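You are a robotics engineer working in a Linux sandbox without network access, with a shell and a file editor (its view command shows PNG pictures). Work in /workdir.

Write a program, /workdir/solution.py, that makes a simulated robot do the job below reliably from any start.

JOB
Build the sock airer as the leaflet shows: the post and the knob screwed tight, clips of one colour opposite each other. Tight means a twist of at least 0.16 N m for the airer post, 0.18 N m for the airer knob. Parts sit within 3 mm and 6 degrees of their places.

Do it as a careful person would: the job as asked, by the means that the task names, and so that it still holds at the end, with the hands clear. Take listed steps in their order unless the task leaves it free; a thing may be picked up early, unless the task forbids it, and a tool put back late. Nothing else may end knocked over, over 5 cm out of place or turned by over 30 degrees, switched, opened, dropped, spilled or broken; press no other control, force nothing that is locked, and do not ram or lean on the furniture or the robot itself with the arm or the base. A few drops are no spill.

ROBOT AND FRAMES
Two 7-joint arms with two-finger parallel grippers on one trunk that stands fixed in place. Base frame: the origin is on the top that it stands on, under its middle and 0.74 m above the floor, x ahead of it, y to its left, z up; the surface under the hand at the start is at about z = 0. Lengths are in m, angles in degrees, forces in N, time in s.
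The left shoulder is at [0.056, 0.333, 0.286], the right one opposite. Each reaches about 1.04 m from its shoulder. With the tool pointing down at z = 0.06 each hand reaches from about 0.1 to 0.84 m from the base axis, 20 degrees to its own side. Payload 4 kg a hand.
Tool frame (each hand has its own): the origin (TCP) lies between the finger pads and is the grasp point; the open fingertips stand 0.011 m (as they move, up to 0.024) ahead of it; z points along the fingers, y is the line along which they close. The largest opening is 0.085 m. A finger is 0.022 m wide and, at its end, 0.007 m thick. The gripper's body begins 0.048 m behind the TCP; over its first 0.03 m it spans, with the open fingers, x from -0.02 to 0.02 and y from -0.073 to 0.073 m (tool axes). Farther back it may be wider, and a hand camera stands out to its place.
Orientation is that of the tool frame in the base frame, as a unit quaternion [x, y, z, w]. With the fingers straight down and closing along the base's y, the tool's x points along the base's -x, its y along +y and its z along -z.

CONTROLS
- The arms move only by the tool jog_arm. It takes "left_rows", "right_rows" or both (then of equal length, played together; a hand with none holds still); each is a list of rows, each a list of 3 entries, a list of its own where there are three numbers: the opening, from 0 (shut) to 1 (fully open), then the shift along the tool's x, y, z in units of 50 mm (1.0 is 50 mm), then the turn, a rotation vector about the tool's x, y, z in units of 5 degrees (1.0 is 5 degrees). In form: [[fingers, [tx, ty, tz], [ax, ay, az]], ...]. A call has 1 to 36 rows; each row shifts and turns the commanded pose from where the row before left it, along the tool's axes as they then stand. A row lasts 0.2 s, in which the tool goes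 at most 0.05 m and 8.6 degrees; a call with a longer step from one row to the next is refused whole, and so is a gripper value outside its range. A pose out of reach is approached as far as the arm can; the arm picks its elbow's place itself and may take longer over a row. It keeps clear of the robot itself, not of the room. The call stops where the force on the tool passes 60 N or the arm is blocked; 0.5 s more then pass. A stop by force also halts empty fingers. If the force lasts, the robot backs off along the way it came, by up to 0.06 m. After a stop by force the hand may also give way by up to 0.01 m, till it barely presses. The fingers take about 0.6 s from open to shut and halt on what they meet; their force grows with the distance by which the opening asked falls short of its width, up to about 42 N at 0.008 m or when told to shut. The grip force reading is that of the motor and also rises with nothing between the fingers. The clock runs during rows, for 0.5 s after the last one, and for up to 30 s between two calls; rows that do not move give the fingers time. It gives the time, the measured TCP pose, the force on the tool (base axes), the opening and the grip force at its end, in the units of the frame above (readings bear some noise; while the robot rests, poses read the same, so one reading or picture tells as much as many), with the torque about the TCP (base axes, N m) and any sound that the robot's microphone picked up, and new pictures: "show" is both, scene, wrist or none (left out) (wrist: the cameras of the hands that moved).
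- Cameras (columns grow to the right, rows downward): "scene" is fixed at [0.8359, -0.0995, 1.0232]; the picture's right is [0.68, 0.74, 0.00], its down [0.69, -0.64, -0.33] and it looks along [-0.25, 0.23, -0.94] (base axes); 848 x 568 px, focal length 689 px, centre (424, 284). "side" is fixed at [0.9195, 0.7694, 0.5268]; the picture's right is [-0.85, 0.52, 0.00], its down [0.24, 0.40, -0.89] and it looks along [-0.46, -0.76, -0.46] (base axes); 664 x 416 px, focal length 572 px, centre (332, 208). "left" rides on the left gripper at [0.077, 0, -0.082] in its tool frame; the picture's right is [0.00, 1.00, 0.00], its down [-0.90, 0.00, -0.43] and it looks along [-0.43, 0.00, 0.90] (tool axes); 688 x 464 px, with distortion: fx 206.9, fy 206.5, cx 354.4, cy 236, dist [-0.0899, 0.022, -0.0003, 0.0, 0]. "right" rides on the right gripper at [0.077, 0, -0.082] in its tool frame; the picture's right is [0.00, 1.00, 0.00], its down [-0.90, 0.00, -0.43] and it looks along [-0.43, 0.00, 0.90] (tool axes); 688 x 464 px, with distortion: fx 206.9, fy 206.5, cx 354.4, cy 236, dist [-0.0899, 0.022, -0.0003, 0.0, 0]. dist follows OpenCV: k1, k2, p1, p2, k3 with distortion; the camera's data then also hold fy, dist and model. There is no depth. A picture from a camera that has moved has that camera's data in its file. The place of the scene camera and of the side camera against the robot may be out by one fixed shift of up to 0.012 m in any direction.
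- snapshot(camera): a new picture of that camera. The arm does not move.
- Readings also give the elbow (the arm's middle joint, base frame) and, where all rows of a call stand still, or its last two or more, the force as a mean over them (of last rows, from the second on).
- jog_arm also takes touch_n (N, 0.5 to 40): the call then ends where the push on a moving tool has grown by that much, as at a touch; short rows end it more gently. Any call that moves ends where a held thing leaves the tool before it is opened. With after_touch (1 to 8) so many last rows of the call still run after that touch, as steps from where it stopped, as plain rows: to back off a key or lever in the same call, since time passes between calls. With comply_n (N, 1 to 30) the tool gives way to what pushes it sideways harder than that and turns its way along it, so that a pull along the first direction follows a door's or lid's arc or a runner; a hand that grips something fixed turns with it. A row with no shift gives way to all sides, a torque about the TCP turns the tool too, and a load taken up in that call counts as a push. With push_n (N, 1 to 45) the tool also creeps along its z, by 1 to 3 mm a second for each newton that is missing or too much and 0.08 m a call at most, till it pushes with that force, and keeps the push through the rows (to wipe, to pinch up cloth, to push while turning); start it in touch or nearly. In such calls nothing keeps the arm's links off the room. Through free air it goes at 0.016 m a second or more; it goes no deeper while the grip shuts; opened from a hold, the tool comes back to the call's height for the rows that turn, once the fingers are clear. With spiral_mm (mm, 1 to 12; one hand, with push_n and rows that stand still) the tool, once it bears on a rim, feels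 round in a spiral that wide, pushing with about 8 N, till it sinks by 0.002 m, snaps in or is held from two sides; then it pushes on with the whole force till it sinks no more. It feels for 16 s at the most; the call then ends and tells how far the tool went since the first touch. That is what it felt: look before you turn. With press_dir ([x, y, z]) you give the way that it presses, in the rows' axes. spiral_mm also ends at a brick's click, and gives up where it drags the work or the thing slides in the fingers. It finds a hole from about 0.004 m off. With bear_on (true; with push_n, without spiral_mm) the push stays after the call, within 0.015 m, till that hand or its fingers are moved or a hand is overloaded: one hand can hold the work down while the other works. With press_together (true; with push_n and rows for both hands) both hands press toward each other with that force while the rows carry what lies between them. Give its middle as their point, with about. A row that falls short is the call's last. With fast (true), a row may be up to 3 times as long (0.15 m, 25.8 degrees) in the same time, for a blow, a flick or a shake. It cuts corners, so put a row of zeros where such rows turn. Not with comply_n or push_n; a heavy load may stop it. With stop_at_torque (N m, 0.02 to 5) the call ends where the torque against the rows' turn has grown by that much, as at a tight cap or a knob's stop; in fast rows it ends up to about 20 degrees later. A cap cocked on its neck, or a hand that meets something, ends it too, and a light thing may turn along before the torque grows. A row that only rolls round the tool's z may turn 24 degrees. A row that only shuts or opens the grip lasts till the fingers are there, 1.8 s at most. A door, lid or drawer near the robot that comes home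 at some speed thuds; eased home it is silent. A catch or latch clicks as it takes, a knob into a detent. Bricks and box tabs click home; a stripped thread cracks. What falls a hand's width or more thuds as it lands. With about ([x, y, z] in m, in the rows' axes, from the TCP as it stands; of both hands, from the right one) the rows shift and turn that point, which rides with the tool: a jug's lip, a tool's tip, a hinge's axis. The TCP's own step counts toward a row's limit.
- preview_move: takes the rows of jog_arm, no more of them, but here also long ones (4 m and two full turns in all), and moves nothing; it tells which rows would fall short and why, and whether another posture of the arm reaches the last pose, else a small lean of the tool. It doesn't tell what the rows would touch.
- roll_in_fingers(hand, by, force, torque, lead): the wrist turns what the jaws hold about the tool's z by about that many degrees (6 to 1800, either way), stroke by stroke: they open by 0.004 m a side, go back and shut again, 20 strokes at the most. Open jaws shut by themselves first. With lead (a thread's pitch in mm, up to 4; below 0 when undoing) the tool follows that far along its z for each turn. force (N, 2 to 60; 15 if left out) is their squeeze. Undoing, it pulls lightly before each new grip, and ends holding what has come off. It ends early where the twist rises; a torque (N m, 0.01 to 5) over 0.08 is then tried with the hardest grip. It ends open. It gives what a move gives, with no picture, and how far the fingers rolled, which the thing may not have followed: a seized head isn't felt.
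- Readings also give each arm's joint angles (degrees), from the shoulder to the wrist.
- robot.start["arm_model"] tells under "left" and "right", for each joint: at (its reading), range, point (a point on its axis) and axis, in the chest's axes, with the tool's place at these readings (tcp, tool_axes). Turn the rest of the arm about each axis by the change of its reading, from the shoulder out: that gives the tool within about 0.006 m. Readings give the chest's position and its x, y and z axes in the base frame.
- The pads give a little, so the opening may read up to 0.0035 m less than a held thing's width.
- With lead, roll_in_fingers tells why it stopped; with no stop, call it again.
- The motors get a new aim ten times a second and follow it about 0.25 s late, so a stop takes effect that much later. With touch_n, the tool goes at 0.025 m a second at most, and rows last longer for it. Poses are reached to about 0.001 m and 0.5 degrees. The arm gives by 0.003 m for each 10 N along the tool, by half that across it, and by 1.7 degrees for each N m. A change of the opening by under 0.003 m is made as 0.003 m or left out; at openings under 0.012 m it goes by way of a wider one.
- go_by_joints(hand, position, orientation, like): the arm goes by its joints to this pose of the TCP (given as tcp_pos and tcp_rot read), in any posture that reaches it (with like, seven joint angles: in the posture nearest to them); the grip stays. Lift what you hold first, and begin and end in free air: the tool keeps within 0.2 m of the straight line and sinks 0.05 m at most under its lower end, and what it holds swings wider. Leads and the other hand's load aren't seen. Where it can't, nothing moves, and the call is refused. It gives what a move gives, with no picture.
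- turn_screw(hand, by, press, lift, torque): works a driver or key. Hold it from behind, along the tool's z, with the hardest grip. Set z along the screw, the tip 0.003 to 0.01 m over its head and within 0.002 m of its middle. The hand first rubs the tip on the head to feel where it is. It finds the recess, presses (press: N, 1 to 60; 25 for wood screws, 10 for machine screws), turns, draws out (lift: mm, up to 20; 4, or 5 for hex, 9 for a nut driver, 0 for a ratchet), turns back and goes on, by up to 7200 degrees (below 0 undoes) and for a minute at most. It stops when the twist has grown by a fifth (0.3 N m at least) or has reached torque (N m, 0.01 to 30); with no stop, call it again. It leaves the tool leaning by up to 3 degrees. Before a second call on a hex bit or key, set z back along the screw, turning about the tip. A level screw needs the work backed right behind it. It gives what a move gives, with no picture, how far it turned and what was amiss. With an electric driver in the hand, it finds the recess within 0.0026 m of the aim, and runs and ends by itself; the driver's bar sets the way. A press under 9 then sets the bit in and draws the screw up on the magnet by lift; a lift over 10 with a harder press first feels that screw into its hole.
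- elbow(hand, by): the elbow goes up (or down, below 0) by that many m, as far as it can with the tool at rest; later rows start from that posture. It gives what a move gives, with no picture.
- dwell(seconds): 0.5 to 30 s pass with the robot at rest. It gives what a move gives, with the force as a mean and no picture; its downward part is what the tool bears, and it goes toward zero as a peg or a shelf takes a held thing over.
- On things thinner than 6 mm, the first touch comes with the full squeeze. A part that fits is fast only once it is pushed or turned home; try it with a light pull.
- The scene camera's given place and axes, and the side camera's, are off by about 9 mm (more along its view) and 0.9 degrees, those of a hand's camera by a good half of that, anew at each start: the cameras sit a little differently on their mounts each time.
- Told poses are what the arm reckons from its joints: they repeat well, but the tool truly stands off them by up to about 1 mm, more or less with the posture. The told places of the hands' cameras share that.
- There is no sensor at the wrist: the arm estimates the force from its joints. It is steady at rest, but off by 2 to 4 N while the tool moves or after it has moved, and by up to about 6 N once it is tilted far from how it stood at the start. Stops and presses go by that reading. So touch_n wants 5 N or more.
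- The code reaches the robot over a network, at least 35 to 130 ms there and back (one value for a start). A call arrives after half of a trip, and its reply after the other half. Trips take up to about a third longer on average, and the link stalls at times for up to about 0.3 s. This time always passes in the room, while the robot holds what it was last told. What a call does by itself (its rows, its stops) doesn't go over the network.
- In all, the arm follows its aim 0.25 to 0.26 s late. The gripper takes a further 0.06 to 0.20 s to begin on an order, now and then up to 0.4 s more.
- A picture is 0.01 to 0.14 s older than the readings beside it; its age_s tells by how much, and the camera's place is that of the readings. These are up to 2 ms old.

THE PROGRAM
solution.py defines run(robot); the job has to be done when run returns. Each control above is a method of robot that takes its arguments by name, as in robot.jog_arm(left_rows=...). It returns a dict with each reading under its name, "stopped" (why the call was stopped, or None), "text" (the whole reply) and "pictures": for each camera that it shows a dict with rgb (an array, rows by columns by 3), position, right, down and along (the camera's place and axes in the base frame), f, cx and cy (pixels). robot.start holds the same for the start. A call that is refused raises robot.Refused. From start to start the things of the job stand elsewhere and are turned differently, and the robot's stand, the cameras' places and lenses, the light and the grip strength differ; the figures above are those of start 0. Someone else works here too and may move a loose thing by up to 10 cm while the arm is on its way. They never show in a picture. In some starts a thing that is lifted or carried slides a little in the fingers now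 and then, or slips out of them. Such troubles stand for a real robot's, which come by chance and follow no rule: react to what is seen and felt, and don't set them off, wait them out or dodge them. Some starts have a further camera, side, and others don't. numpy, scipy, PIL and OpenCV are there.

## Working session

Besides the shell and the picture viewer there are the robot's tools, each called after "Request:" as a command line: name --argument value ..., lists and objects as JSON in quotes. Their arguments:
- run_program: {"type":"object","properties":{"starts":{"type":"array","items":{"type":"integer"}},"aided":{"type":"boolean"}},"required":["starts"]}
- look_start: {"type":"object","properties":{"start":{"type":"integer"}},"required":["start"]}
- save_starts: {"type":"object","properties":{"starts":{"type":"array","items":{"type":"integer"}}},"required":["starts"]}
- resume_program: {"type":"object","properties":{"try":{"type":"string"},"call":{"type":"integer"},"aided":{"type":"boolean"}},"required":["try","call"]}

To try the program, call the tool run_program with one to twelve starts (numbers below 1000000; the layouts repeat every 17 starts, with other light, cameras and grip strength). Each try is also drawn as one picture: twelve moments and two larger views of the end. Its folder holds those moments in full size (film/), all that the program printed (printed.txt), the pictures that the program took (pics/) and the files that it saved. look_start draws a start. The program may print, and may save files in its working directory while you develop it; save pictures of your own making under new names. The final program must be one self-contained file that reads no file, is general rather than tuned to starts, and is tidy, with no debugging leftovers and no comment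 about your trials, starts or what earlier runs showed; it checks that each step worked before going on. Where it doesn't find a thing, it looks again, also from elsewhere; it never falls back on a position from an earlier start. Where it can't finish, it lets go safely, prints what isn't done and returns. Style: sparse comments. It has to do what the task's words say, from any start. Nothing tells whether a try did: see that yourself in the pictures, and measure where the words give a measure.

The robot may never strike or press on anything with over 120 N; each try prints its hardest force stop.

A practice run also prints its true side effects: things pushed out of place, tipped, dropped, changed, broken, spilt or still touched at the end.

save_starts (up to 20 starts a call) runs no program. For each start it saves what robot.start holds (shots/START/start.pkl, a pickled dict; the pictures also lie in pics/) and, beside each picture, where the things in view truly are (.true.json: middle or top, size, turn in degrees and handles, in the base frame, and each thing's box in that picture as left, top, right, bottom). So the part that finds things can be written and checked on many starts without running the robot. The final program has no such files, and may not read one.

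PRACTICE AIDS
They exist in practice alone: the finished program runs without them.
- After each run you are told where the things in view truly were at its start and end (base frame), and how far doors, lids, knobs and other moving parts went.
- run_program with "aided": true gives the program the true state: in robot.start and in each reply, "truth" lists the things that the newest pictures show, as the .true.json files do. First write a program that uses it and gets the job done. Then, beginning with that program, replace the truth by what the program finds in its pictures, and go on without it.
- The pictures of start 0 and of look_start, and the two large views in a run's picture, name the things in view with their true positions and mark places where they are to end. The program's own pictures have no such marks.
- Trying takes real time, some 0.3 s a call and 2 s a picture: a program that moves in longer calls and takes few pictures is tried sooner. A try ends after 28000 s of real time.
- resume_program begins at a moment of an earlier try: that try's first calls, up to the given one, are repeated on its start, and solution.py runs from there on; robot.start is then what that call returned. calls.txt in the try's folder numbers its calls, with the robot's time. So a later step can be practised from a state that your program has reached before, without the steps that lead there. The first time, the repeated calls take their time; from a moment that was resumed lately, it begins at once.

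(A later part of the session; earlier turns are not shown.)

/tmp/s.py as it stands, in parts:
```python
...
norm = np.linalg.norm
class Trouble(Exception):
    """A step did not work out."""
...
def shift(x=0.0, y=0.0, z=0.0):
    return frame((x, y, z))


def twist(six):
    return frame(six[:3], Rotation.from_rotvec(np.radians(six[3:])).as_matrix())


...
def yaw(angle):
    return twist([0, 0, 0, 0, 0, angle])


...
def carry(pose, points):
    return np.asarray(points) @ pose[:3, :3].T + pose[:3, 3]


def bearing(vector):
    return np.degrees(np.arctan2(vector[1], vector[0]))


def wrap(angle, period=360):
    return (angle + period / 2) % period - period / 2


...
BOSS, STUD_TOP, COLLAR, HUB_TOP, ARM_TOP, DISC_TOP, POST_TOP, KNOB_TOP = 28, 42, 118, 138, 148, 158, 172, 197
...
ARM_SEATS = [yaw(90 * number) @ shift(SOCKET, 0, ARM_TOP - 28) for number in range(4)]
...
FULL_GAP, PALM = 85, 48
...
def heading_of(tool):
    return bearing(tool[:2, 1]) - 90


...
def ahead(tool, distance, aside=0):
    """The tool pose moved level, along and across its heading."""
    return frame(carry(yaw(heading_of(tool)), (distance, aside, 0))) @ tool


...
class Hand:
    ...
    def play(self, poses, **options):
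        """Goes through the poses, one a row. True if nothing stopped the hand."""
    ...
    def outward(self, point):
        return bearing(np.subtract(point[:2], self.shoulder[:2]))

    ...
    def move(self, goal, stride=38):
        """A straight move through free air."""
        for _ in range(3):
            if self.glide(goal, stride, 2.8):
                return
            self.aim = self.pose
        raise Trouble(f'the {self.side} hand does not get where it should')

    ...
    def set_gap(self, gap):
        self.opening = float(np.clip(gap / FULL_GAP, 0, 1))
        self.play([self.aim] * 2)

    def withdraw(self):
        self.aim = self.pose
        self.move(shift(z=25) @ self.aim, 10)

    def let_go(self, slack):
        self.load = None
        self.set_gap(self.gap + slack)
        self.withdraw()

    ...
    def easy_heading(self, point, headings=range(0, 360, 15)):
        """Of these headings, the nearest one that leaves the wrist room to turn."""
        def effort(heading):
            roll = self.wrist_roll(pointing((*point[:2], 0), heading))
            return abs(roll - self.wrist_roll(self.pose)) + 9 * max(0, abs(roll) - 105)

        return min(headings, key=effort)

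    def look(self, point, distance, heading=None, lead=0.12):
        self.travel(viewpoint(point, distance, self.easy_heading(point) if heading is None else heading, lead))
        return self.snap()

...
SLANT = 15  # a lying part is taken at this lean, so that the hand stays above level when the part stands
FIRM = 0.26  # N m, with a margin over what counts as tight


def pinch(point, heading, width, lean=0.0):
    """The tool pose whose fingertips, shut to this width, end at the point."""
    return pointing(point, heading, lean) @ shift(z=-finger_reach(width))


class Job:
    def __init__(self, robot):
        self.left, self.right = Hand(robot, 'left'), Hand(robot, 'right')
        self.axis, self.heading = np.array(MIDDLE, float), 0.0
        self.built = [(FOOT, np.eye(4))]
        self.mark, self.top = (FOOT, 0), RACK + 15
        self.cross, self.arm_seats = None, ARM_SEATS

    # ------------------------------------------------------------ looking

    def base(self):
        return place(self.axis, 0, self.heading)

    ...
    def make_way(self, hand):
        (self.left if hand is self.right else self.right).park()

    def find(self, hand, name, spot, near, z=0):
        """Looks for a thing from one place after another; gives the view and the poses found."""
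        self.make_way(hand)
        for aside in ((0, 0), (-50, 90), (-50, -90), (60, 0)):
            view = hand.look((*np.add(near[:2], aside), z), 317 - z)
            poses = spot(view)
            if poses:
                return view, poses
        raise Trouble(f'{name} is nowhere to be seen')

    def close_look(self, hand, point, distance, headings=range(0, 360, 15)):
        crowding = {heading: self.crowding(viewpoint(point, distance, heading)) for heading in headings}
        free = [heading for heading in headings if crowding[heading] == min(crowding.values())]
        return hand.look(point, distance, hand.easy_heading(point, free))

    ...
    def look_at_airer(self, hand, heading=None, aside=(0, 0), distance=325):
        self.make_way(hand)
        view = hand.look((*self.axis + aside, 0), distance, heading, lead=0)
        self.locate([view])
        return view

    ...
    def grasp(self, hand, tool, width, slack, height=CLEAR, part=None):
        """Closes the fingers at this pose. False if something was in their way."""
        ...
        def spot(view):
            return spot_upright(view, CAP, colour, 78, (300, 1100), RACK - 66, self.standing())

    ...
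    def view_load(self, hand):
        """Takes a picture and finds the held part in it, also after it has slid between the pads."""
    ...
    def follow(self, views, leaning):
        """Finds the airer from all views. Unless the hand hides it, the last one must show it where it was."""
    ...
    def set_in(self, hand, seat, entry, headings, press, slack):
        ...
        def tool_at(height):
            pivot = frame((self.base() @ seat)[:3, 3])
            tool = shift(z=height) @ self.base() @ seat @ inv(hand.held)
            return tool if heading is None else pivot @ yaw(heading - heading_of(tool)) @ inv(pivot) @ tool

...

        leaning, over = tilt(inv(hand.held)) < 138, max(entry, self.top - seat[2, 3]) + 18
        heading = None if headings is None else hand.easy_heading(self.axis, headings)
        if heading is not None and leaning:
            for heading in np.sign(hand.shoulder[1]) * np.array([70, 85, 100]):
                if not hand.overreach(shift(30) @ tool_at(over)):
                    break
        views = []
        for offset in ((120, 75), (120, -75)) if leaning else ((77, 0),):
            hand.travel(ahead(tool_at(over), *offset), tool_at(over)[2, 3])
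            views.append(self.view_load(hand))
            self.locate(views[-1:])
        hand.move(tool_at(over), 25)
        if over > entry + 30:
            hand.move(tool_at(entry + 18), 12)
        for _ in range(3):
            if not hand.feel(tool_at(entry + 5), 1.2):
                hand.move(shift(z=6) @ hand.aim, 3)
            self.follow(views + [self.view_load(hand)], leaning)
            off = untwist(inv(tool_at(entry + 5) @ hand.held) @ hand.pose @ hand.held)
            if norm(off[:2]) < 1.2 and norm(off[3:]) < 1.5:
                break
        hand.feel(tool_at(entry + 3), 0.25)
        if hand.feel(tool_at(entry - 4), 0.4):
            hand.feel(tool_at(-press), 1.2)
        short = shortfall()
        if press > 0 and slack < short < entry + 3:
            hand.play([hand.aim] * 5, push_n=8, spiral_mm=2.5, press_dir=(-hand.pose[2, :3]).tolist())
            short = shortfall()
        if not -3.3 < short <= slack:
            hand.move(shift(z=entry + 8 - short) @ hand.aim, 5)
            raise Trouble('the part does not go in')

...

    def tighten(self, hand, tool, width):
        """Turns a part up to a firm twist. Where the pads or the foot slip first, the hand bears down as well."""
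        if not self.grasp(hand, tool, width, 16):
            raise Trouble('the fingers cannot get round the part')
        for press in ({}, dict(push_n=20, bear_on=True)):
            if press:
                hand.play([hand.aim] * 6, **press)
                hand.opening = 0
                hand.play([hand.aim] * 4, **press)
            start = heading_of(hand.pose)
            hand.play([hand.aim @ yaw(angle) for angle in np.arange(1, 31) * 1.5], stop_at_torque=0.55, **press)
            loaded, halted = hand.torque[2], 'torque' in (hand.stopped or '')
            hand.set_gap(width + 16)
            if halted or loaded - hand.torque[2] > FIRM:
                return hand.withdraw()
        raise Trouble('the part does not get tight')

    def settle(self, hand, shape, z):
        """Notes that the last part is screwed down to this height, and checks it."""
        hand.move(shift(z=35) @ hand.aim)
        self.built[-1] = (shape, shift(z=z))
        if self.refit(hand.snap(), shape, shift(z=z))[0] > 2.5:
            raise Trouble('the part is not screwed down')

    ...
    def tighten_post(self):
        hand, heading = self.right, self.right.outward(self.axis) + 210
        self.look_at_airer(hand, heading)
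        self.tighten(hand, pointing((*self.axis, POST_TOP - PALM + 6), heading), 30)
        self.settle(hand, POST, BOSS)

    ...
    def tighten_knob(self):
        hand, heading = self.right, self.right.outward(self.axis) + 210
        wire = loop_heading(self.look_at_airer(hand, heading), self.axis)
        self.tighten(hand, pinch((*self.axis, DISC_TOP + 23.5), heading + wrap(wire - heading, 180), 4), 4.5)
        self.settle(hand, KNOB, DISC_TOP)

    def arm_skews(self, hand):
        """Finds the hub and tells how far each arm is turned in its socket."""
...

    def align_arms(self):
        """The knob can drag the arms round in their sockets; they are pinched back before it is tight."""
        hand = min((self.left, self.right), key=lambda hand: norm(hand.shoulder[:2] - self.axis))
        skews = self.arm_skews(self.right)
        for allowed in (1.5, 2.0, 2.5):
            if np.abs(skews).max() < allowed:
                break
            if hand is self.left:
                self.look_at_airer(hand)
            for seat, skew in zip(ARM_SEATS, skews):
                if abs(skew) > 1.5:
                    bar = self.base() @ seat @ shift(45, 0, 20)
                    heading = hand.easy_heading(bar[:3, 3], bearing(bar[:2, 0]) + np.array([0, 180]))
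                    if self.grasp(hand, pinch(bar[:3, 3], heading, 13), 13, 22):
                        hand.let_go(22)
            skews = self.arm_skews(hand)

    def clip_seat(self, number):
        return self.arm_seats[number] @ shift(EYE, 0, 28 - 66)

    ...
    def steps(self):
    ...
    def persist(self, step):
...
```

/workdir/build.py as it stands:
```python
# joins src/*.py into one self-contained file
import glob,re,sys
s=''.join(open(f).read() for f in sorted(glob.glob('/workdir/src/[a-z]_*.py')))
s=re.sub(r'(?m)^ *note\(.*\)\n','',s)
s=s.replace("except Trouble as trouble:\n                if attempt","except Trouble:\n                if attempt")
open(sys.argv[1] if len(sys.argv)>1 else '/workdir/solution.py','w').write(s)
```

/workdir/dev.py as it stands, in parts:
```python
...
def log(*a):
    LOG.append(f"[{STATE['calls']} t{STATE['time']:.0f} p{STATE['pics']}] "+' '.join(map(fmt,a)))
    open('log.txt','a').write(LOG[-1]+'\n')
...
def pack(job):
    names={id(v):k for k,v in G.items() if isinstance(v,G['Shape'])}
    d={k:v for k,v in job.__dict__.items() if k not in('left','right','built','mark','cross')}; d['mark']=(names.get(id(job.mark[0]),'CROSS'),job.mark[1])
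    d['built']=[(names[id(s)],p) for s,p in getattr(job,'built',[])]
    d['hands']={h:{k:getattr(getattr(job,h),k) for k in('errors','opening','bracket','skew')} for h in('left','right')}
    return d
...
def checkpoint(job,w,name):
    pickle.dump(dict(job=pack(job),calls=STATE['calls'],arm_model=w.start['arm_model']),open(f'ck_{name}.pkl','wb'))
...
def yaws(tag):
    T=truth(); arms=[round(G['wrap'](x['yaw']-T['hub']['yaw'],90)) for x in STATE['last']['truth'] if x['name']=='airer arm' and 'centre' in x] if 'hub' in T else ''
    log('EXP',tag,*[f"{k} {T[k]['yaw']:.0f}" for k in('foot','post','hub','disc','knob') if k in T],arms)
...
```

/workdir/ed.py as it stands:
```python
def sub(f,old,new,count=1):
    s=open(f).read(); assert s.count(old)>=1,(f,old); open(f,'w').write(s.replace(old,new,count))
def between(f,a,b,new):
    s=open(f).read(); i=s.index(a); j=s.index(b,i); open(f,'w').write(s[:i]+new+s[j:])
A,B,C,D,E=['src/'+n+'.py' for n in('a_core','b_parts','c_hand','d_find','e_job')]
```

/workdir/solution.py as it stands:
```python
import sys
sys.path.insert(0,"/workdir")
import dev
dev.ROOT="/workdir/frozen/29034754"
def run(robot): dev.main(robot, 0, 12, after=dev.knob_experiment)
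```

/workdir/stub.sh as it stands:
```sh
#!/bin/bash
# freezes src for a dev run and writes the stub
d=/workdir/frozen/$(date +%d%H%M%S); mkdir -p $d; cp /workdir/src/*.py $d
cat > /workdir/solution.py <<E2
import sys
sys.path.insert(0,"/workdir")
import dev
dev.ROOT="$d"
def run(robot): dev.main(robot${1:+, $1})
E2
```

```bash
cd /workdir; python3 - <<'E'
from ed import *
# leaned set-down
sub(E,"""        for offset in ((120, 75), (120, -75)) if leaning else ((77, 0),):""","""        for offset in ((150, 85), (150, -85)) if leaning else ((77, 0),):""")
sub(E,"""        hand.move(tool_at(over), 25)
        if over > entry + 30:
""","""        hand.move(tool_at(over), 25)
        if leaning:
            hand.move(ahead(tool_at(entry + 16), -17), 12)
            views.append(self.view_load(hand))
            self.follow(views, leaning)
        if leaning or over > entry + 30:
""")
sub(E,"hand.move(tool_at(entry + 18), 12)","hand.move(tool_at(entry + 16), 12)")
sub(E,"spiral_mm=2.5,","spiral_mm=4 if leaning else 2.5,")
# tightening
between(E,"    def tighten(self, hand","    def settle(",'''    def tighten(self, hand, tool, width, presses, limit):
        """Turns a part up to a firm twist. Bearing down on it keeps the pads and the foot from slipping."""
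        if not self.grasp(hand, tool, width, 16):
            raise Trouble('the fingers cannot get round the part')
        for press in presses:
            if press:
                hand.play([hand.aim] * 6, **press)
                hand.opening = 0
                hand.play([hand.aim] * 4, **press)
            start = heading_of(hand.pose)
            hand.play([hand.aim @ yaw(angle) for angle in np.arange(1, 29) * 1.5], stop_at_torque=limit, **press)
            loaded, halted = hand.torque[2], 'torque' in (hand.stopped or '')
            hand.set_gap(width + 16)
            note('twist', wrap(start - heading_of(hand.pose)), loaded, hand.torque[2], halted)
            if halted or loaded - hand.torque[2] > FIRM:
                return hand.withdraw()
        raise Trouble('the part does not get tight')

''')
sub(E,"POST_TOP - PALM + 6), heading), 30)","POST_TOP - PALM + 6), heading), 30, ({}, PRESS), 0.55)")
sub(E,"heading + wrap(wire - heading, 180), 4), 4.5)","heading + wrap(wire - heading, 180), 4), 4.5,\n                     (PRESS, PRESS), 0.75)")
sub(E,"FIRM = 0.26  # N m, with a margin over what counts as tight\n","FIRM = 0.28  # N m, with a margin over what counts as tight\nPRESS = dict(push_n=20, bear_on=True)\n")
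# arms
between(E,"    def align_arms(self):","    def clip_seat(",'''    def turn_knob(self, angle, **stop):
        hand = self.right
        heading = hand.outward(self.axis) + 180 + angle / 2
        self.look_at_airer(hand, heading)
        if not self.grasp(hand, pinch((*self.axis, DISC_TOP + 5), heading, 30), 30, 14):
            raise Trouble('the fingers cannot get round the part')
        hand.play([hand.aim @ yaw(part * angle / 24) for part in range(1, 25)], **stop)
        hand.let_go(14)

    def pinch_arms(self, skews):
        hand = min((self.left, self.right), key=lambda hand: norm(hand.shoulder[:2] - self.axis))
        for seat, skew in zip(ARM_SEATS, skews):
            if abs(skew) > 1.3:
                self.look_at_airer(hand)
                bar = self.base() @ seat @ shift(45, 0, 20)
                heading = hand.easy_heading(bar[:3, 3], bearing(bar[:2, 0]) + np.array([0, 180]))
                if self.grasp(hand, pinch(bar[:3, 3], heading, 13), 13, 22):
                    hand.let_go(22)

    def align_arms(self):
        """The knob can drag the arms round in their sockets. Then it is eased, and they are pinched back."""
        for _ in range(3):
            if np.abs(self.arm_skews(self.right)).max() < 2.4:
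                break
            self.turn_knob(-120)
            self.pinch_arms(self.arm_skews(self.right))
            self.turn_knob(120)

''')
# search
between(E,"    def find(self, hand","    def close_look(",'''    def find(self, hand, name, spot, near, z=0):
        """Looks for a thing where it belongs, then from other sides and round the airer."""
        self.make_way(hand)
        places = [near, *np.add(near, [(-50, 90), (-50, -90), (60, 0)]), *(self.axis + [(0, -110), (0, 110)])]
        for number, xy in enumerate(places):
            heading = hand.outward(xy) + 180 + self.dice.uniform(-100, 100) if number else None
            view = hand.look((*xy, z), 317 - z, heading)
            poses = spot(view)
            if poses:
                return view, poses
        raise Trouble(f'{name} is nowhere to be seen')

''')
sub(E,"        self.cross, self.arm_seats = None, ARM_SEATS\n","        self.cross, self.arm_seats = None, ARM_SEATS\n        self.dice = np.random.default_rng(0)\n")
E
cat >> dev.py <<'E'
def skew_experiment(job,w):
    g=type('g',(),G); hand=job.right
    job.arm_skews(hand); yaws('rundown')
    for k in range(2):
        job.turn_knob(-120); sk=job.arm_skews(hand); yaws('eased')
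        if k==0:
            h=min((job.left,job.right),key=lambda h:g.norm(h.shoulder[:2]-job.axis)); job.look_at_airer(h)
            bar=job.base()@g.ARM_SEATS[0]@g.shift(45,0,20)@g.yaw(5); heading=h.easy_heading(bar[:3,3],g.bearing(bar[:2,0])+np.array([0,180]))
            if job.grasp(h,g.pinch(g.carry(bar,(0,3,0)),heading,13),13,22): h.let_go(22)
            sk=job.arm_skews(hand); yaws('skewed')
        if np.abs(sk).max()>1.3: job.pinch_arms(sk); job.arm_skews(hand); yaws('pinched')
        job.turn_knob(120); job.arm_skews(hand); yaws('redone')
    for i,(name,step) in enumerate(job.steps()):
        if i>=14: checkpoint(job,w,i); log('STEP',i,name); job.persist(step)
E
sed -i "s/if k not in('left','right','built','mark','cross')/if k not in('left','right','built','mark','cross','dice')/" dev.py
./stub.sh "0, 12, after=dev.skew_experiment"; python3 build.py /tmp/s.py && python3 -m pyflakes /tmp/s.py
```

```text
python3.13: No module named pyflakes
```

Request:
run_program --starts '[22,28,34,35,36,24,26,33,29,23]' --aided true

```text
start 22: the program ran to its end; ended at 1241 s after 696 calls; force stops 0; side effects: none; picture: runs/036_start22/film.png
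truly, at the start (base frame, m): airer foot middle [0.516, 0.008, 0.021], turned 156.0 degrees; airer hub middle [0.478, -0.19, 0.014], turned -162.0 degrees; airer arm middle [0.608, 0.284, 0.07], turned 90.0 degrees; orange sock clip middle [0.608, 0.385, 0.047], turned 90.0 degrees; airer arm middle [0.552, 0.284, 0.07], turned 90.0 degrees; blue sock clip middle [0.496, 0.385, 0.047], turned 90.0 degrees; airer arm middle [0.496, 0.284, 0.07], turned 90.0 degrees; orange sock clip middle [0.552, 0.385, 0.047], turned 90.0 degrees; airer arm middle [0.44, 0.284, 0.07], turned 90.0 degrees; blue sock clip middle [0.44, 0.385, 0.047], turned 90.0 degrees; lock disc middle [0.601, -0.202, 0.009], turned 103.0 degrees; airer post middle [0.491, -0.322, 0.019], turned 18.0 degrees; airer knob middle [0.602, -0.272, 0.023], turned 94.0 degrees; airer arm tray middle [0.524, 0.325, 0.037], turned 90.0 degrees; airer post tray middle [0.538, -0.227, 0.009], turned 94.0 degrees; sock airer leaflet middle [0.201, 0.05, 0.133], turned 92.0 degrees
truly, at the end (base frame, m): airer foot middle [0.512, 0.01, 0.021], turned 150.0 degrees; airer hub middle [0.512, 0.01, 0.128], turned -173.0 degrees; airer arm middle [0.52, -0.054, 0.134], turned -83.0 degrees; orange sock clip middle [0.523, -0.092, 0.121], turned 17.0 degrees; airer arm middle [0.576, 0.017, 0.134], turned 6.0 degrees; blue sock clip middle [0.614, 0.021, 0.121], turned 31.0 degrees; airer arm middle [0.448, 0.003, 0.134], turned -174.0 degrees; orange sock clip middle [0.501, 0.112, 0.121], turned 33.0 degrees; airer arm middle [0.506, 0.074, 0.134], turned 96.0 degrees; blue sock clip middle [0.409, -0.001, 0.121], turned 15.0 degrees; lock disc middle [0.512, 0.01, 0.153], turned 136.0 degrees; airer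 post middle [0.512, 0.01, 0.1], turned -65.0 degrees; airer knob middle [0.512, 0.01, 0.177], turned 83.0 degrees; airer arm tray middle [0.524, 0.325, 0.037], turned 90.0 degrees; airer post tray middle [0.538, -0.227, 0.009], turned 94.0 degrees; thread tape reel middle [0.138, -0.507, 0.023], turned 90.0 degrees

[696 t1241 p126]     jog_arm l 16  [449.

start 28: the program ran to its end; ended at 1218 s after 690 calls; force stops 0; side effects: none; picture: runs/036_start28/film.png
truly, at the start (base frame, m): airer foot middle [0.507, -0.031, 0.021], turned -9.0 degrees; airer hub middle [0.493, -0.303, 0.014], turned -3.0 degrees; airer arm middle [0.608, 0.184, 0.07], turned 90.0 degrees; orange sock clip middle [0.608, 0.285, 0.047], turned 90.0 degrees; airer arm middle [0.552, 0.184, 0.07], turned 90.0 degrees; blue sock clip middle [0.496, 0.285, 0.047], turned 90.0 degrees; airer arm middle [0.496, 0.184, 0.07], turned 90.0 degrees; orange sock clip middle [0.552, 0.285, 0.047], turned 90.0 degrees; airer arm middle [0.44, 0.184, 0.07], turned 90.0 degrees; blue sock clip middle [0.44, 0.285, 0.047], turned 90.0 degrees; lock disc middle [0.592, -0.281, 0.009], turned 93.0 degrees; airer post middle [0.447, -0.367, 0.019], turned 64.0 degrees; airer knob middle [0.598, -0.38, 0.023], turned 93.0 degrees; sock airer leaflet middle [0.217, -0.048, 0.133], turned 86.0 degrees; airer arm tray middle [0.524, 0.225, 0.037], turned 90.0 degrees; airer post tray middle [0.535, -0.334, 0.009], turned 93.0 degrees
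truly, at the end (base frame, m): airer foot middle [0.516, -0.025, 0.021], turned -22.0 degrees; airer hub middle [0.516, -0.025, 0.128], turned -4.0 degrees; airer arm middle [0.451, -0.02, 0.134], turned 176.0 degrees; orange sock clip middle [0.508, -0.128, 0.121], turned 74.0 degrees; airer arm middle [0.511, -0.089, 0.134], turned -94.0 degrees; blue sock clip middle [0.619, -0.033, 0.121], turned 146.0 degrees; airer arm middle [0.521, 0.039, 0.134], turned 86.0 degrees; orange sock clip middle [0.523, 0.078, 0.121], turned 91.0 degrees; airer arm middle [0.58, -0.03, 0.134], turned -4.0 degrees; blue sock clip middle [0.412, -0.017, 0.121], turned 75.0 degrees; lock disc middle [0.515, -0.025, 0.153], turned 57.0 degrees; airer post middle [0.516, -0.025, 0.1], turned -71.0 degrees; airer knob middle [0.516, -0.025, 0.177], turned 97.0 degrees; airer post tray middle [0.535, -0.334, 0.009], turned 93.0 degrees; blue pyjama top middle [0.496, 0.729, 0.035], its own corners (two of the hem, then the upper outer ends) [[0.472, 0.789, 0.001], [0.519, 0.738, 0.001], [0.485, 0.623, 0.001], [0.457, 0.704, 0.001]], the middle of its top edge [0.474, 0.713, 0.077], 17% lying open; airer arm tray middle [0.524, 0.225, 0.037], turned 90.0 degrees

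[690 t1218 p125]     jog_arm l 13  [451.

start 34: the program ran to its end; ended at 1261 s after 708 calls; force stops 0; side effects: none; picture: runs/036_start34/film.png
truly, at the start (base frame, m): airer foot middle [0.487, 0.071, 0.021], turned 154.0 degrees; airer hub middle [0.474, -0.193, 0.014], turned -112.0 degrees; airer arm middle [0.599, 0.263, 0.07], turned 86.0 degrees; orange sock clip middle [0.607, 0.364, 0.047], turned 86.0 degrees; airer arm middle [0.543, 0.267, 0.07], turned 86.0 degrees; blue sock clip middle [0.495, 0.372, 0.047], turned 86.0 degrees; airer arm middle [0.488, 0.271, 0.07], turned 86.0 degrees; orange sock clip middle [0.551, 0.368, 0.047], turned 86.0 degrees; airer arm middle [0.432, 0.275, 0.07], turned 86.0 degrees; blue sock clip middle [0.439, 0.376, 0.047], turned 86.0 degrees; lock disc middle [0.584, -0.175, 0.009], turned 90.0 degrees; airer post middle [0.521, -0.313, 0.019], turned 11.0 degrees; airer knob middle [0.584, -0.275, 0.023], turned 90.0 degrees; sock airer leaflet middle [0.223, -0.043, 0.133], turned 94.0 degrees; airer arm tray middle [0.518, 0.31, 0.037], turned 86.0 degrees; airer post tray middle [0.524, -0.225, 0.009], turned 90.0 degrees
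truly, at the end (base frame, m): airer foot middle [0.488, 0.073, 0.021], turned 152.0 degrees; airer hub middle [0.488, 0.072, 0.128], turned -73.0 degrees; airer arm middle [0.507, 0.01, 0.134], turned -73.0 degrees; orange sock clip middle [0.517, -0.027, 0.121], turned 16.0 degrees; airer arm middle [0.426, 0.052, 0.134], turned -162.0 degrees; blue sock clip middle [0.586, 0.103, 0.121], turned 31.0 degrees; airer arm middle [0.468, 0.134, 0.134], turned 108.0 degrees; orange sock clip middle [0.456, 0.171, 0.121], turned 31.0 degrees; airer arm middle [0.549, 0.092, 0.134], turned 17.0 degrees; blue sock clip middle [0.389, 0.04, 0.121], turned 9.0 degrees; lock disc middle [0.487, 0.072, 0.153], turned 97.0 degrees; airer post middle [0.488, 0.073, 0.1], turned -70.0 degrees; airer knob middle [0.488, 0.073, 0.177], turned 92.0 degrees; airer arm tray middle [0.518, 0.311, 0.037], turned 86.0 degrees; airer post tray middle [0.524, -0.225, 0.009], turned 90.0 degrees; thread tape reel middle [0.138, -0.507, 0.023], turned 90.0 degrees

[708 t1261 p129]     jog_arm l 2  [449.9

start 35: the program ran to its end; ended at 1310 s after 722 calls; force stops 0; side effects: none; picture: runs/036_start35/film.png
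truly, at the start (base frame, m): airer foot middle [0.462, -0.037, 0.021], turned -161.0 degrees; airer hub middle [0.467, -0.299, 0.014], turned 88.0 degrees; airer arm middle [0.605, 0.177, 0.07], turned 89.0 degrees; orange sock clip middle [0.607, 0.278, 0.047], turned 89.0 degrees; airer arm middle [0.549, 0.178, 0.07], turned 89.0 degrees; blue sock clip middle [0.495, 0.28, 0.047], turned 89.0 degrees; airer arm middle [0.493, 0.179, 0.07], turned 89.0 degrees; orange sock clip middle [0.551, 0.279, 0.047], turned 89.0 degrees; airer arm middle [0.437, 0.18, 0.07], turned 89.0 degrees; blue sock clip middle [0.439, 0.281, 0.047], turned 89.0 degrees; lock disc middle [0.555, -0.305, 0.009], turned 65.0 degrees; airer post middle [0.476, -0.433, 0.019], turned -20.0 degrees; airer knob middle [0.593, -0.373, 0.019], turned -122.0 degrees; airer arm tray middle [0.522, 0.219, 0.037], turned 89.0 degrees; sock airer leaflet middle [0.214, 0.023, 0.133], turned 95.0 degrees; airer post tray middle [0.525, -0.351, 0.009], turned 88.0 degrees
truly, at the end (base frame, m): airer foot middle [0.463, -0.038, 0.021], turned -161.0 degrees; airer hub middle [0.463, -0.038, 0.128], turned 93.0 degrees; airer arm middle [0.466, -0.102, 0.134], turned -88.0 degrees; orange sock clip middle [0.467, -0.142, 0.121], turned 69.0 degrees; airer arm middle [0.399, -0.039, 0.134], turned -179.0 degrees; blue sock clip middle [0.566, -0.034, 0.121], turned 83.0 degrees; airer arm middle [0.461, 0.027, 0.134], turned 92.0 degrees; orange sock clip middle [0.459, 0.066, 0.121], turned 85.0 degrees; airer arm middle [0.528, -0.035, 0.134], turned 2.0 degrees; blue sock clip middle [0.36, -0.04, 0.121], turned 67.0 degrees; lock disc middle [0.463, -0.037, 0.153], turned 128.0 degrees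; airer post middle [0.463, -0.038, 0.1], turned -81.0 degrees; airer knob middle [0.463, -0.038, 0.177], turned -101.0 degrees; airer post tray middle [0.525, -0.351, 0.009], turned 88.0 degrees; blue pyjama top middle [0.496, 0.729, 0.035], its own corners (two of the hem, then the upper outer ends) [[0.472, 0.789, 0.001], [0.519, 0.738, 0.001], [0.485, 0.623, 0.001], [0.457, 0.704, 0.001]], the middle of its top edge [0.474, 0.713, 0.077], 17% lying open; airer arm tray middle [0.522, 0.22, 0.037], turned 89.0 degrees

[722 t1310 p133]     jog_arm l 14  [449.

start 36: the program ran to its end; ended at 1032 s after 589 calls; force stops 0; side effects: none; picture: runs/036_start36/film.png
truly, at the start (base frame, m): airer foot middle [0.461, -0.013, 0.021], turned -174.0 degrees; airer hub middle [0.414, -0.225, 0.014], turned 90.0 degrees; airer arm middle [0.562, 0.24, 0.07], turned 91.0 degrees; orange sock clip middle [0.561, 0.341, 0.047], turned 91.0 degrees; airer arm middle [0.506, 0.239, 0.07], turned 91.0 degrees; blue sock clip middle [0.449, 0.34, 0.047], turned 91.0 degrees; airer arm middle [0.45, 0.239, 0.07], turned 91.0 degrees; orange sock clip middle [0.505, 0.341, 0.047], turned 91.0 degrees; airer arm middle [0.394, 0.238, 0.07], turned 91.0 degrees; blue sock clip middle [0.393, 0.34, 0.047], turned 91.0 degrees; lock disc middle [0.534, -0.225, 0.009], turned 90.0 degrees; airer post middle [0.485, -0.284, 0.019], turned 110.0 degrees; airer knob middle [0.534, -0.325, 0.023], turned 90.0 degrees; airer arm tray middle [0.477, 0.281, 0.037], turned 91.0 degrees; sock airer leaflet middle [0.2, 0.005, 0.133], turned 82.0 degrees; airer post tray middle [0.474, -0.275, 0.009], turned 90.0 degrees
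truly, at the end (base frame, m): airer foot middle [0.463, -0.015, 0.021], turned -177.0 degrees; airer hub middle [0.462, -0.015, 0.128], turned 66.0 degrees; airer arm middle [0.432, -0.073, 0.134], turned -119.0 degrees; orange sock clip middle [0.56, 0.341, 0.047], turned 90.0 degrees; airer arm middle [0.404, 0.012, 0.134], turned 154.0 degrees; blue sock clip middle [0.448, 0.34, 0.047], turned 90.0 degrees; airer arm middle [0.491, 0.042, 0.134], turned 63.0 degrees; orange sock clip middle [0.504, 0.341, 0.047], turned 90.0 degrees; airer arm middle [0.519, -0.045, 0.134], turned -29.0 degrees; blue sock clip middle [0.392, 0.34, 0.047], turned 90.0 degrees; lock disc middle [0.462, -0.015, 0.153], turned 90.0 degrees; airer post middle [0.463, -0.015, 0.1], turned -85.0 degrees; airer knob middle [0.463, -0.015, 0.177], turned 107.0 degrees; sock airer leaflet middle [0.2, 0.005, 0.133], turned 82.0 degrees; airer post tray middle [0.474, -0.275, 0.009], turned 90.0 degrees; airer arm tray middle [0.477, 0.281, 0.037], turned 90.0 degrees
[52 t68 p12] NOTE TROUBLE the part has left the right hand
[562 t1001 p102] NOTE TROUBLE the right hand was stopped: stopped in row 2 (right hand): the held thing left the tool; the commanded pose is now the measured one
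[569 t1009 p103] NOTE TROUBLE the airer is not where it was
[574 t1015 p104] NOTE TROUBLE the airer is not where it was
[579 t1020 p105] NOTE TROUBLE the airer is not where it was
[584 t1026 p106] NOTE TROUBLE the airer is not where it was
[589 t1032 p107] NOTE TROUBLE the airer is not where it was
[589 t1032 p107] FAIL Trouble('the airer is not where it was') ['File "/workdir/dev.py", line 75, in main', 'ir/dev.py", line 111, in skew_experiment', '29043829/e_job.py", line 493, in persist', '829/e_job.py", line 407, in tighten_knob', '829/e_job.py", line 83, in look_at_airer', 'n/29043829/e_job.py", line 77, in locate']
[589 t1032 p107] FAIL Trouble('the airer

start 24: the program ran to its end; ended at 1231 s after 703 calls; force stops 0; side effects: none; picture: runs/036_start24/film.png
truly, at the start (base frame, m): airer foot middle [0.488, 0.015, 0.021], turned 64.0 degrees; airer hub middle [0.481, -0.253, 0.014], turned 66.0 degrees; airer arm middle [0.593, 0.223, 0.07], turned 80.0 degrees; orange sock clip middle [0.61, 0.323, 0.047], turned 80.0 degrees; airer arm middle [0.538, 0.232, 0.07], turned 80.0 degrees; blue sock clip middle [0.5, 0.342, 0.047], turned 80.0 degrees; airer arm middle [0.483, 0.242, 0.07], turned 80.0 degrees; orange sock clip middle [0.555, 0.332, 0.047], turned 80.0 degrees; airer arm middle [0.428, 0.251, 0.07], turned 80.0 degrees; blue sock clip middle [0.445, 0.351, 0.047], turned 80.0 degrees; lock disc middle [0.597, -0.243, 0.009], turned 96.0 degrees; airer post middle [0.449, -0.325, 0.076], turned 90.0 degrees; airer knob middle [0.577, -0.301, 0.019], turned 101.0 degrees; airer arm tray middle [0.518, 0.278, 0.037], turned 80.0 degrees; sock airer leaflet middle [0.205, -0.011, 0.133], turned 78.0 degrees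; airer post tray middle [0.524, -0.275, 0.009], turned 90.0 degrees
truly, at the end (base frame, m): airer foot middle [0.487, 0.013, 0.021], turned 62.0 degrees; airer hub middle [0.488, 0.013, 0.128], turned 99.0 degrees; airer arm middle [0.498, -0.051, 0.134], turned -81.0 degrees; orange sock clip middle [0.504, -0.089, 0.121], turned 6.0 degrees; airer arm middle [0.424, 0.003, 0.134], turned -171.0 degrees; blue sock clip middle [0.589, 0.029, 0.121], turned 20.0 degrees; airer arm middle [0.476, 0.077, 0.134], turned 100.0 degrees; orange sock clip middle [0.469, 0.115, 0.121], turned 21.0 degrees; airer arm middle [0.551, 0.023, 0.134], turned 9.0 degrees; blue sock clip middle [0.385, -0.003, 0.121], turned 4.0 degrees; lock disc middle [0.487, 0.013, 0.153], turned 77.0 degrees; airer post middle [0.487, 0.013, 0.1], turned 133.0 degrees; airer knob middle [0.487, 0.013, 0.177], turned -107.0 degrees; airer arm tray middle [0.517, 0.278, 0.037], turned 80.0 degrees; airer post tray middle [0.523, -0.274, 0.009], turned 90.0 degrees; blue pyjama top middle [0.496, 0.779, 0.035], its own corners (two of the hem, then the upper outer ends) [[0.472, 0.839, 0.001], [0.519, 0.788, 0.001], [0.485, 0.673, 0.001], [0.457, 0.754, 0.001]], the middle of its top edge [0.475, 0.763, 0.077], 17% lying open
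[107 t237 p22] NOTE TROUBLE a part is not where it was
[703 t1230 p129]     jog_arm l 2  [449.6

start 26: the program ran to its end; ended at 1260 s after 720 calls; force stops 0; side effects: none; picture: runs/036_start26/film.png
truly, at the start (base frame, m): airer foot middle [0.497, -0.007, 0.021], turned -103.0 degrees; airer hub middle [0.491, -0.275, 0.014], turned -162.0 degrees; airer arm middle [0.614, 0.187, 0.07], turned 87.0 degrees; orange sock clip middle [0.619, 0.288, 0.047], turned 87.0 degrees; airer arm middle [0.558, 0.19, 0.07], turned 87.0 degrees; blue sock clip middle [0.507, 0.294, 0.047], turned 87.0 degrees; airer arm middle [0.502, 0.193, 0.07], turned 87.0 degrees; orange sock clip middle [0.563, 0.291, 0.047], turned 87.0 degrees; airer arm middle [0.446, 0.196, 0.07], turned 87.0 degrees; blue sock clip middle [0.452, 0.297, 0.047], turned 87.0 degrees; lock disc middle [0.599, -0.288, 0.009], turned -104.0 degrees; airer post middle [0.501, -0.341, 0.019], turned -18.0 degrees; airer knob middle [0.584, -0.375, 0.023], turned 90.0 degrees; airer arm tray middle [0.532, 0.233, 0.037], turned 87.0 degrees; sock airer leaflet middle [0.266, -0.136, 0.133], turned 90.0 degrees; airer post tray middle [0.524, -0.325, 0.009], turned 90.0 degrees
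truly, at the end (base frame, m): airer foot middle [0.501, -0.01, 0.021], turned -111.0 degrees; airer hub middle [0.502, -0.01, 0.128], turned -174.0 degrees; airer arm middle [0.508, -0.074, 0.134], turned -84.0 degrees; orange sock clip middle [0.513, -0.112, 0.121], turned 72.0 degrees; airer arm middle [0.437, -0.016, 0.134], turned -175.0 degrees; blue sock clip middle [0.605, 0.0, 0.121], turned 85.0 degrees; airer arm middle [0.495, 0.054, 0.134], turned 96.0 degrees; orange sock clip middle [0.491, 0.093, 0.121], turned 87.0 degrees; airer arm middle [0.566, -0.004, 0.134], turned 6.0 degrees; blue sock clip middle [0.399, -0.02, 0.121], turned 70.0 degrees; lock disc middle [0.502, -0.009, 0.153], turned -115.0 degrees; airer post middle [0.501, -0.01, 0.1], turned -75.0 degrees; airer knob middle [0.501, -0.01, 0.177], turned 69.0 degrees; airer post tray middle [0.524, -0.325, 0.009], turned 90.0 degrees; blue pyjama top middle [0.496, 0.729, 0.035], its own corners (two of the hem, then the upper outer ends) [[0.472, 0.789, 0.001], [0.519, 0.738, 0.001], [0.485, 0.623, 0.001], [0.457, 0.704, 0.001]], the middle of its top edge [0.475, 0.713, 0.077], 17% lying open; airer arm tray middle [0.532, 0.233, 0.037], turned 87.0 degrees

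[720 t1260 p132]     jog_arm l 13  [451.

start 33: the program ran to its end; ended at 1354 s after 753 calls; force stops 0; side effects: none; picture: runs/036_start33/film.png
truly, at the start (base frame, m): airer foot middle [0.49, 0.07, 0.021], turned -45.0 degrees; airer hub middle [0.445, -0.15, 0.014], turned 41.0 degrees; airer arm middle [0.603, 0.318, 0.07], turned 87.0 degrees; orange sock clip middle [0.608, 0.419, 0.047], turned 87.0 degrees; airer arm middle [0.547, 0.321, 0.07], turned 87.0 degrees; blue sock clip middle [0.496, 0.425, 0.047], turned 87.0 degrees; airer arm middle [0.491, 0.324, 0.07], turned 87.0 degrees; orange sock clip middle [0.552, 0.422, 0.047], turned 87.0 degrees; airer arm middle [0.435, 0.327, 0.07], turned 87.0 degrees; blue sock clip middle [0.44, 0.428, 0.047], turned 87.0 degrees; lock disc middle [0.584, -0.125, 0.009], turned 90.0 degrees; airer post middle [0.472, -0.244, 0.019], turned 4.0 degrees; airer knob middle [0.579, -0.212, 0.019], turned -101.0 degrees; airer arm tray middle [0.521, 0.364, 0.037], turned 87.0 degrees; airer post tray middle [0.524, -0.175, 0.009], turned 90.0 degrees
truly, at the end (base frame, m): airer foot middle [0.489, 0.076, 0.021], turned -58.0 degrees; airer hub middle [0.489, 0.075, 0.128], turned 12.0 degrees; airer arm middle [0.5, 0.011, 0.134], turned -81.0 degrees; orange sock clip middle [0.505, -0.027, 0.121], turned 17.0 degrees; airer arm middle [0.426, 0.064, 0.134], turned -171.0 degrees; blue sock clip middle [0.591, 0.093, 0.121], turned 33.0 degrees; airer arm middle [0.478, 0.139, 0.134], turned 100.0 degrees; orange sock clip middle [0.471, 0.177, 0.121], turned 29.0 degrees; airer arm middle [0.553, 0.087, 0.134], turned 10.0 degrees; blue sock clip middle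 [0.388, 0.059, 0.121], turned 8.0 degrees; lock disc middle [0.489, 0.076, 0.153], turned 128.0 degrees; airer post middle [0.489, 0.076, 0.1], turned -94.0 degrees; airer knob middle [0.489, 0.076, 0.177], turned -113.0 degrees; airer arm tray middle [0.521, 0.364, 0.037], turned 87.0 degrees; thread tape reel middle [0.138, -0.457, 0.023], turned 90.0 degrees; thread tape reel middle [0.14, -0.46, 0.008], turned 90.0 degrees

[753 t1354 p135]     jog_arm l 2  [448.8

start 29: the program ran to its end; ended at 1335 s after 751 calls; force stops 0; side effects: none; picture: runs/036_start29/film.png
truly, at the start (base frame, m): airer foot middle [0.482, 0.066, 0.021], turned -65.0 degrees; airer hub middle [0.481, -0.137, 0.014], turned 91.0 degrees; airer arm middle [0.606, 0.31, 0.07], turned 90.0 degrees; orange sock clip middle [0.606, 0.411, 0.047], turned 90.0 degrees; airer arm middle [0.55, 0.31, 0.07], turned 90.0 degrees; blue sock clip middle [0.494, 0.411, 0.047], turned 90.0 degrees; airer arm middle [0.494, 0.31, 0.07], turned 90.0 degrees; orange sock clip middle [0.55, 0.411, 0.047], turned 90.0 degrees; airer arm middle [0.438, 0.31, 0.07], turned 90.0 degrees; blue sock clip middle [0.438, 0.411, 0.047], turned 90.0 degrees; lock disc middle [0.575, -0.134, 0.009], turned 56.0 degrees; airer post middle [0.512, -0.243, 0.019], turned 11.0 degrees; airer knob middle [0.6, -0.211, 0.019], turned 34.0 degrees; airer arm tray middle [0.522, 0.351, 0.037], turned 90.0 degrees; sock airer leaflet middle [0.222, -0.007, 0.133], turned 73.0 degrees; airer post tray middle [0.542, -0.186, 0.009], turned 91.0 degrees
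truly, at the end (base frame, m): airer foot middle [0.486, 0.071, 0.021], turned -74.0 degrees; airer hub middle [0.486, 0.07, 0.128], turned 96.0 degrees; airer arm middle [0.492, 0.006, 0.134], turned -85.0 degrees; orange sock clip middle [0.496, -0.032, 0.121], turned 20.0 degrees; airer arm middle [0.422, 0.065, 0.134], turned -176.0 degrees; blue sock clip middle [0.589, 0.079, 0.121], turned 34.0 degrees; airer arm middle [0.48, 0.135, 0.134], turned 95.0 degrees; orange sock clip middle [0.477, 0.173, 0.121], turned 39.0 degrees; airer arm middle [0.551, 0.076, 0.134], turned 4.0 degrees; blue sock clip middle [0.383, 0.062, 0.121], turned 20.0 degrees; lock disc middle [0.486, 0.07, 0.153], turned 78.0 degrees; airer post middle [0.486, 0.071, 0.1], turned -82.0 degrees; airer knob middle [0.486, 0.071, 0.177], turned -85.0 degrees; airer arm tray middle [0.522, 0.351, 0.037], turned 90.0 degrees; thread tape reel middle [0.138, -0.457, 0.023], turned 90.0 degrees; thread tape reel middle [0.14, -0.46, 0.008], turned 90.0 degrees

[751 t1335 p133]     jog_arm l 14  [451.

start 23: the program ran to its end; ended at 1345 s after 741 calls; force stops 0; side effects: none; picture: runs/036_start23/film.png
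truly, at the start (base frame, m): airer foot middle [0.508, 0.057, 0.021], turned 172.0 degrees; airer hub middle [0.508, -0.162, 0.014], turned -18.0 degrees; airer arm middle [0.604, 0.273, 0.07], turned 87.0 degrees; orange sock clip middle [0.61, 0.374, 0.047], turned 87.0 degrees; airer arm middle [0.548, 0.276, 0.07], turned 87.0 degrees; blue sock clip middle [0.498, 0.38, 0.047], turned 87.0 degrees; airer arm middle [0.492, 0.279, 0.07], turned 87.0 degrees; orange sock clip middle [0.554, 0.377, 0.047], turned 87.0 degrees; airer arm middle [0.436, 0.282, 0.07], turned 87.0 degrees; blue sock clip middle [0.442, 0.383, 0.047], turned 87.0 degrees; lock disc middle [0.603, -0.178, 0.009], turned -31.0 degrees; airer post middle [0.497, -0.245, 0.019], turned -15.0 degrees; airer knob middle [0.584, -0.275, 0.023], turned 90.0 degrees; sock airer leaflet middle [0.246, -0.022, 0.133], turned 84.0 degrees; airer arm tray middle [0.522, 0.319, 0.037], turned 87.0 degrees; airer post tray middle [0.524, -0.225, 0.009], turned 90.0 degrees
truly, at the end (base frame, m): airer foot middle [0.506, 0.059, 0.021], turned 165.0 degrees; airer hub middle [0.506, 0.059, 0.128], turned 13.0 degrees; airer arm middle [0.519, -0.004, 0.134], turned -78.0 degrees; orange sock clip middle [0.484, 0.16, 0.121], turned 94.0 degrees; airer arm middle [0.442, 0.045, 0.134], turned -167.0 degrees; blue sock clip middle [0.607, 0.076, 0.121], turned 90.0 degrees; airer arm middle [0.492, 0.122, 0.134], turned 102.0 degrees; orange sock clip middle [0.526, -0.042, 0.121], turned 68.0 degrees; airer arm middle [0.569, 0.07, 0.134], turned 9.0 degrees; blue sock clip middle [0.404, 0.036, 0.121], turned 75.0 degrees; lock disc middle [0.506, 0.06, 0.153], turned -29.0 degrees; airer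 post middle [0.506, 0.059, 0.1], turned -77.0 degrees; airer knob middle [0.506, 0.059, 0.177], turned 89.0 degrees; airer arm tray middle [0.522, 0.319, 0.037], turned 87.0 degrees; airer post tray middle [0.524, -0.225, 0.009], turned 90.0 degrees; thread tape reel middle [0.138, -0.507, 0.023], turned 90.0 degrees
[344 t619 p67] NOTE TROUBLE a part is not where it was
[741 t1345 p131]     jog_arm l 11  [450.
```

```bash
cd /workdir; for d in runs/036_start*; do echo "== $d"; grep -E "EXP|NOTE twist|NOTE skews" $d/log.txt | grep -E "EXP|twist" | sed -E 's/^\[[^]]*\] //; s/EXP //; s/foot [-0-9]+ post [-0-9]+ //' | tr '\n' ';' | cut -c1-900; echo; done
```

```text
== runs/036_start22
NOTE twist 25.78 -0.19 -0.02 True;rundown hub -168 disc 142 knob 120 [0, 0, 0, 0];eased hub -168 disc 151 knob -120 [0, 1, 0, 0];skewed hub -167 disc 152 knob -120 [0, 3, 0, 0];pinched hub -167 disc 152 knob -120 [0, 0, 0, 0];redone hub -170 disc 139 knob 121 [0, 0, 0, -1];eased hub -170 disc 144 knob -120 [0, 0, -1, 0];redone hub -170 disc 139 knob 121 [0, 0, -1, -1];NOTE twist 41.83 0.51 -0.08 False;

== runs/036_start23
NOTE twist 42.17 0.41 0.14 False;NOTE twist 1.28 0.09 0.15 True;rundown hub 17 disc -23 knob 127 [0, 0, 0, 0];eased hub 17 disc -21 knob -113 [-3, 0, -2, -2];skewed hub 18 disc -21 knob -113 [-3, 0, -2, 3];pinched hub 19 disc -20 knob -113 [0, -1, -1, 0];redone hub 20 disc -23 knob 126 [-1, -1, -1, -1];eased hub 20 disc -17 knob -115 [-1, -1, -1, 0];redone hub 17 disc -24 knob 126 [-1, 0, -1, -3];NOTE twist 40.59 0.73 0.08 True;

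== runs/036_start24
NOTE twist 41.93 0.55 -0.05 False;rundown hub 100 disc 78 knob -83 [0, 0, 0, 0];eased hub 101 disc 83 knob 36 [0, 0, 0, 0];skewed hub 101 disc 83 knob 36 [1, 1, 0, 3];pinched hub 101 disc 83 knob 36 [1, 1, 0, 0];redone hub 99 disc 77 knob -84 [0, 0, 0, 0];eased hub 101 disc 83 knob 36 [0, 0, 1, 0];redone hub 101 disc 79 knob -84 [0, 0, 0, -1];NOTE twist 41.56 0.44 0.00 False;

== runs/036_start26
NOTE twist 42.20 0.46 -0.07 False;rundown hub -166 disc -113 knob 131 [0, 0, 0, 0];eased hub -166 disc -109 knob -109 [0, 0, 0, 0];skewed hub -166 disc -109 knob -109 [0, 1, 0, 3];pinched hub -167 disc -109 knob -109 [0, 1, 1, 0];redone hub -170 disc -109 knob 131 [0, 1, 1, 1];eased hub -168 disc -104 knob -110 [0, 1, 0, 1];pinched hub -168 disc -104 knob -110 [0, 0, 0, 1];redone hub -171 disc -111 knob 130 [1, 0, 1, 1];NOTE twist 41.49 0.51 0.25 False;NOTE twist 42.58 0.92 0.31 False;

== runs/036_start28
NOTE twist 24.49 -0.22 -0.10 True;rundown hub 10 disc 73 knob 134 [0, 0, 0, 0];eased hub 10 disc 76 knob -106 [0, 0, 0, 0];skewed hub 10 disc 77 knob -106 [0, 0, 0, 3];pinched hub 10 disc 77 knob -106 [0, 0, 0, 0];redone hub 4 disc 66 knob 136 [0, 0, 0, 0];eased hub 4 disc 71 knob -103 [0, 0, 0, 0];redone hub -2 disc 60 knob 137 [0, 0, 0, -1];NOTE twist 41.63 0.29 -0.10 False;

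== runs/036_start29
NOTE twist 42.02 0.07 -0.10 False;NOTE twist 2.39 -0.10 -0.12 True;rundown hub 104 disc 85 knob -52 [0, 0, 0, 0];eased hub 104 disc 89 knob 68 [0, 0, 0, 0];skewed hub 104 disc 90 knob 68 [0, 1, 0, 3];pinched hub 103 disc 90 knob 68 [1, 3, 1, 2];redone hub 101 disc 83 knob -52 [1, 2, 0, 1];eased hub 101 disc 87 knob 68 [1, 3, 1, 2];pinched hub 102 disc 87 knob 68 [0, -1, 0, -1];redone hub 96 disc 78 knob -52 [0, -1, 0, -1];NOTE twist 41.96 0.35 -0.03 False;

== runs/036_start33
NOTE twist 42.32 0.50 0.01 False;rundown hub 17 disc 122 knob -78 [0, 1, 0, 0];eased hub 18 disc 127 knob 42 [0, 1, 0, 0];skewed hub 19 disc 139 knob 46 [0, 2, 0, 2];pinched hub 19 disc 139 knob 46 [0, -1, 0, -1];redone hub 17 disc 131 knob -73 [-1, -2, -2, -1];eased hub 17 disc 135 knob 47 [0, -2, -2, -1];pinched hub 19 disc 140 knob 46 [-2, -2, -1, -1];redone hub 19 disc 137 knob -74 [-2, -2, -1, -1];NOTE twist 41.84 0.61 0.29 False;

== runs/036_start34
NOTE twist 41.94 0.18 -0.02 False;NOTE twist 0.83 -0.13 -0.06 True;rundown hub -75 disc 94 knob 122 [-1, -1, 0, 0];eased hub -72 disc 102 knob -118 [0, 0, 0, 0];skewed hub -72 disc 102 knob -118 [0, 0, 0, 3];pinched hub -72 disc 102 knob -118 [0, 0, 0, 0];redone hub -72 disc 98 knob 122 [0, 0, 0, 0];eased hub -72 disc 102 knob -117 [0, 1, 0, 0];redone hub -72 disc 98 knob 123 [0, 0, 0, 0];NOTE twist 41.82 0.33 -0.23 False;

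== runs/036_start35
NOTE twist 28.37 0.15 0.19 True;rundown hub 91 disc 128 knob -77 [-1, 0, 0, 0];eased hub 91 disc 134 knob 43 [1, 0, 1, 0];skewed hub 92 disc 134 knob 43 [1, 0, 0, 2];pinched hub 91 disc 135 knob 43 [1, 1, 1, 1];redone hub 93 disc 133 knob -78 [0, 0, -1, 0];eased hub 93 disc 129 knob 43 [-2, -1, 0, -2];pinched hub 94 disc 130 knob 43 [0, -2, -1, -1];redone hub 97 disc 133 knob -79 [-1, -2, 0, 0];NOTE twist 27.55 0.57 0.13 True;

== runs/036_start36
NOTE twist 41.99 0.35 0.16 False;NOTE twist 7.60 0.09 0.13 True;rundown hub 97 disc 119 knob 140 [0, 0, -1, -1];eased hub 98 disc 124 knob -99 [0, 0, 0, -1];skewed hub 99 disc 125 knob -99 [-1, 0, 0, 3];pinched hub 96 disc 124 knob -99 [3, 3, 3, 3];redone hub 91 disc 114 knob 149 [0, -1, 0, -6];eased hub 91 disc 121 knob -93 [0, -1, 0, -3];pinched hub 87 disc 120 knob -93 [4, 3, 3, 3];redone hub 85 disc 114 knob 147 [3, 2, 3, 3];NOTE twist 41.80 0.52 0.07 False;
```

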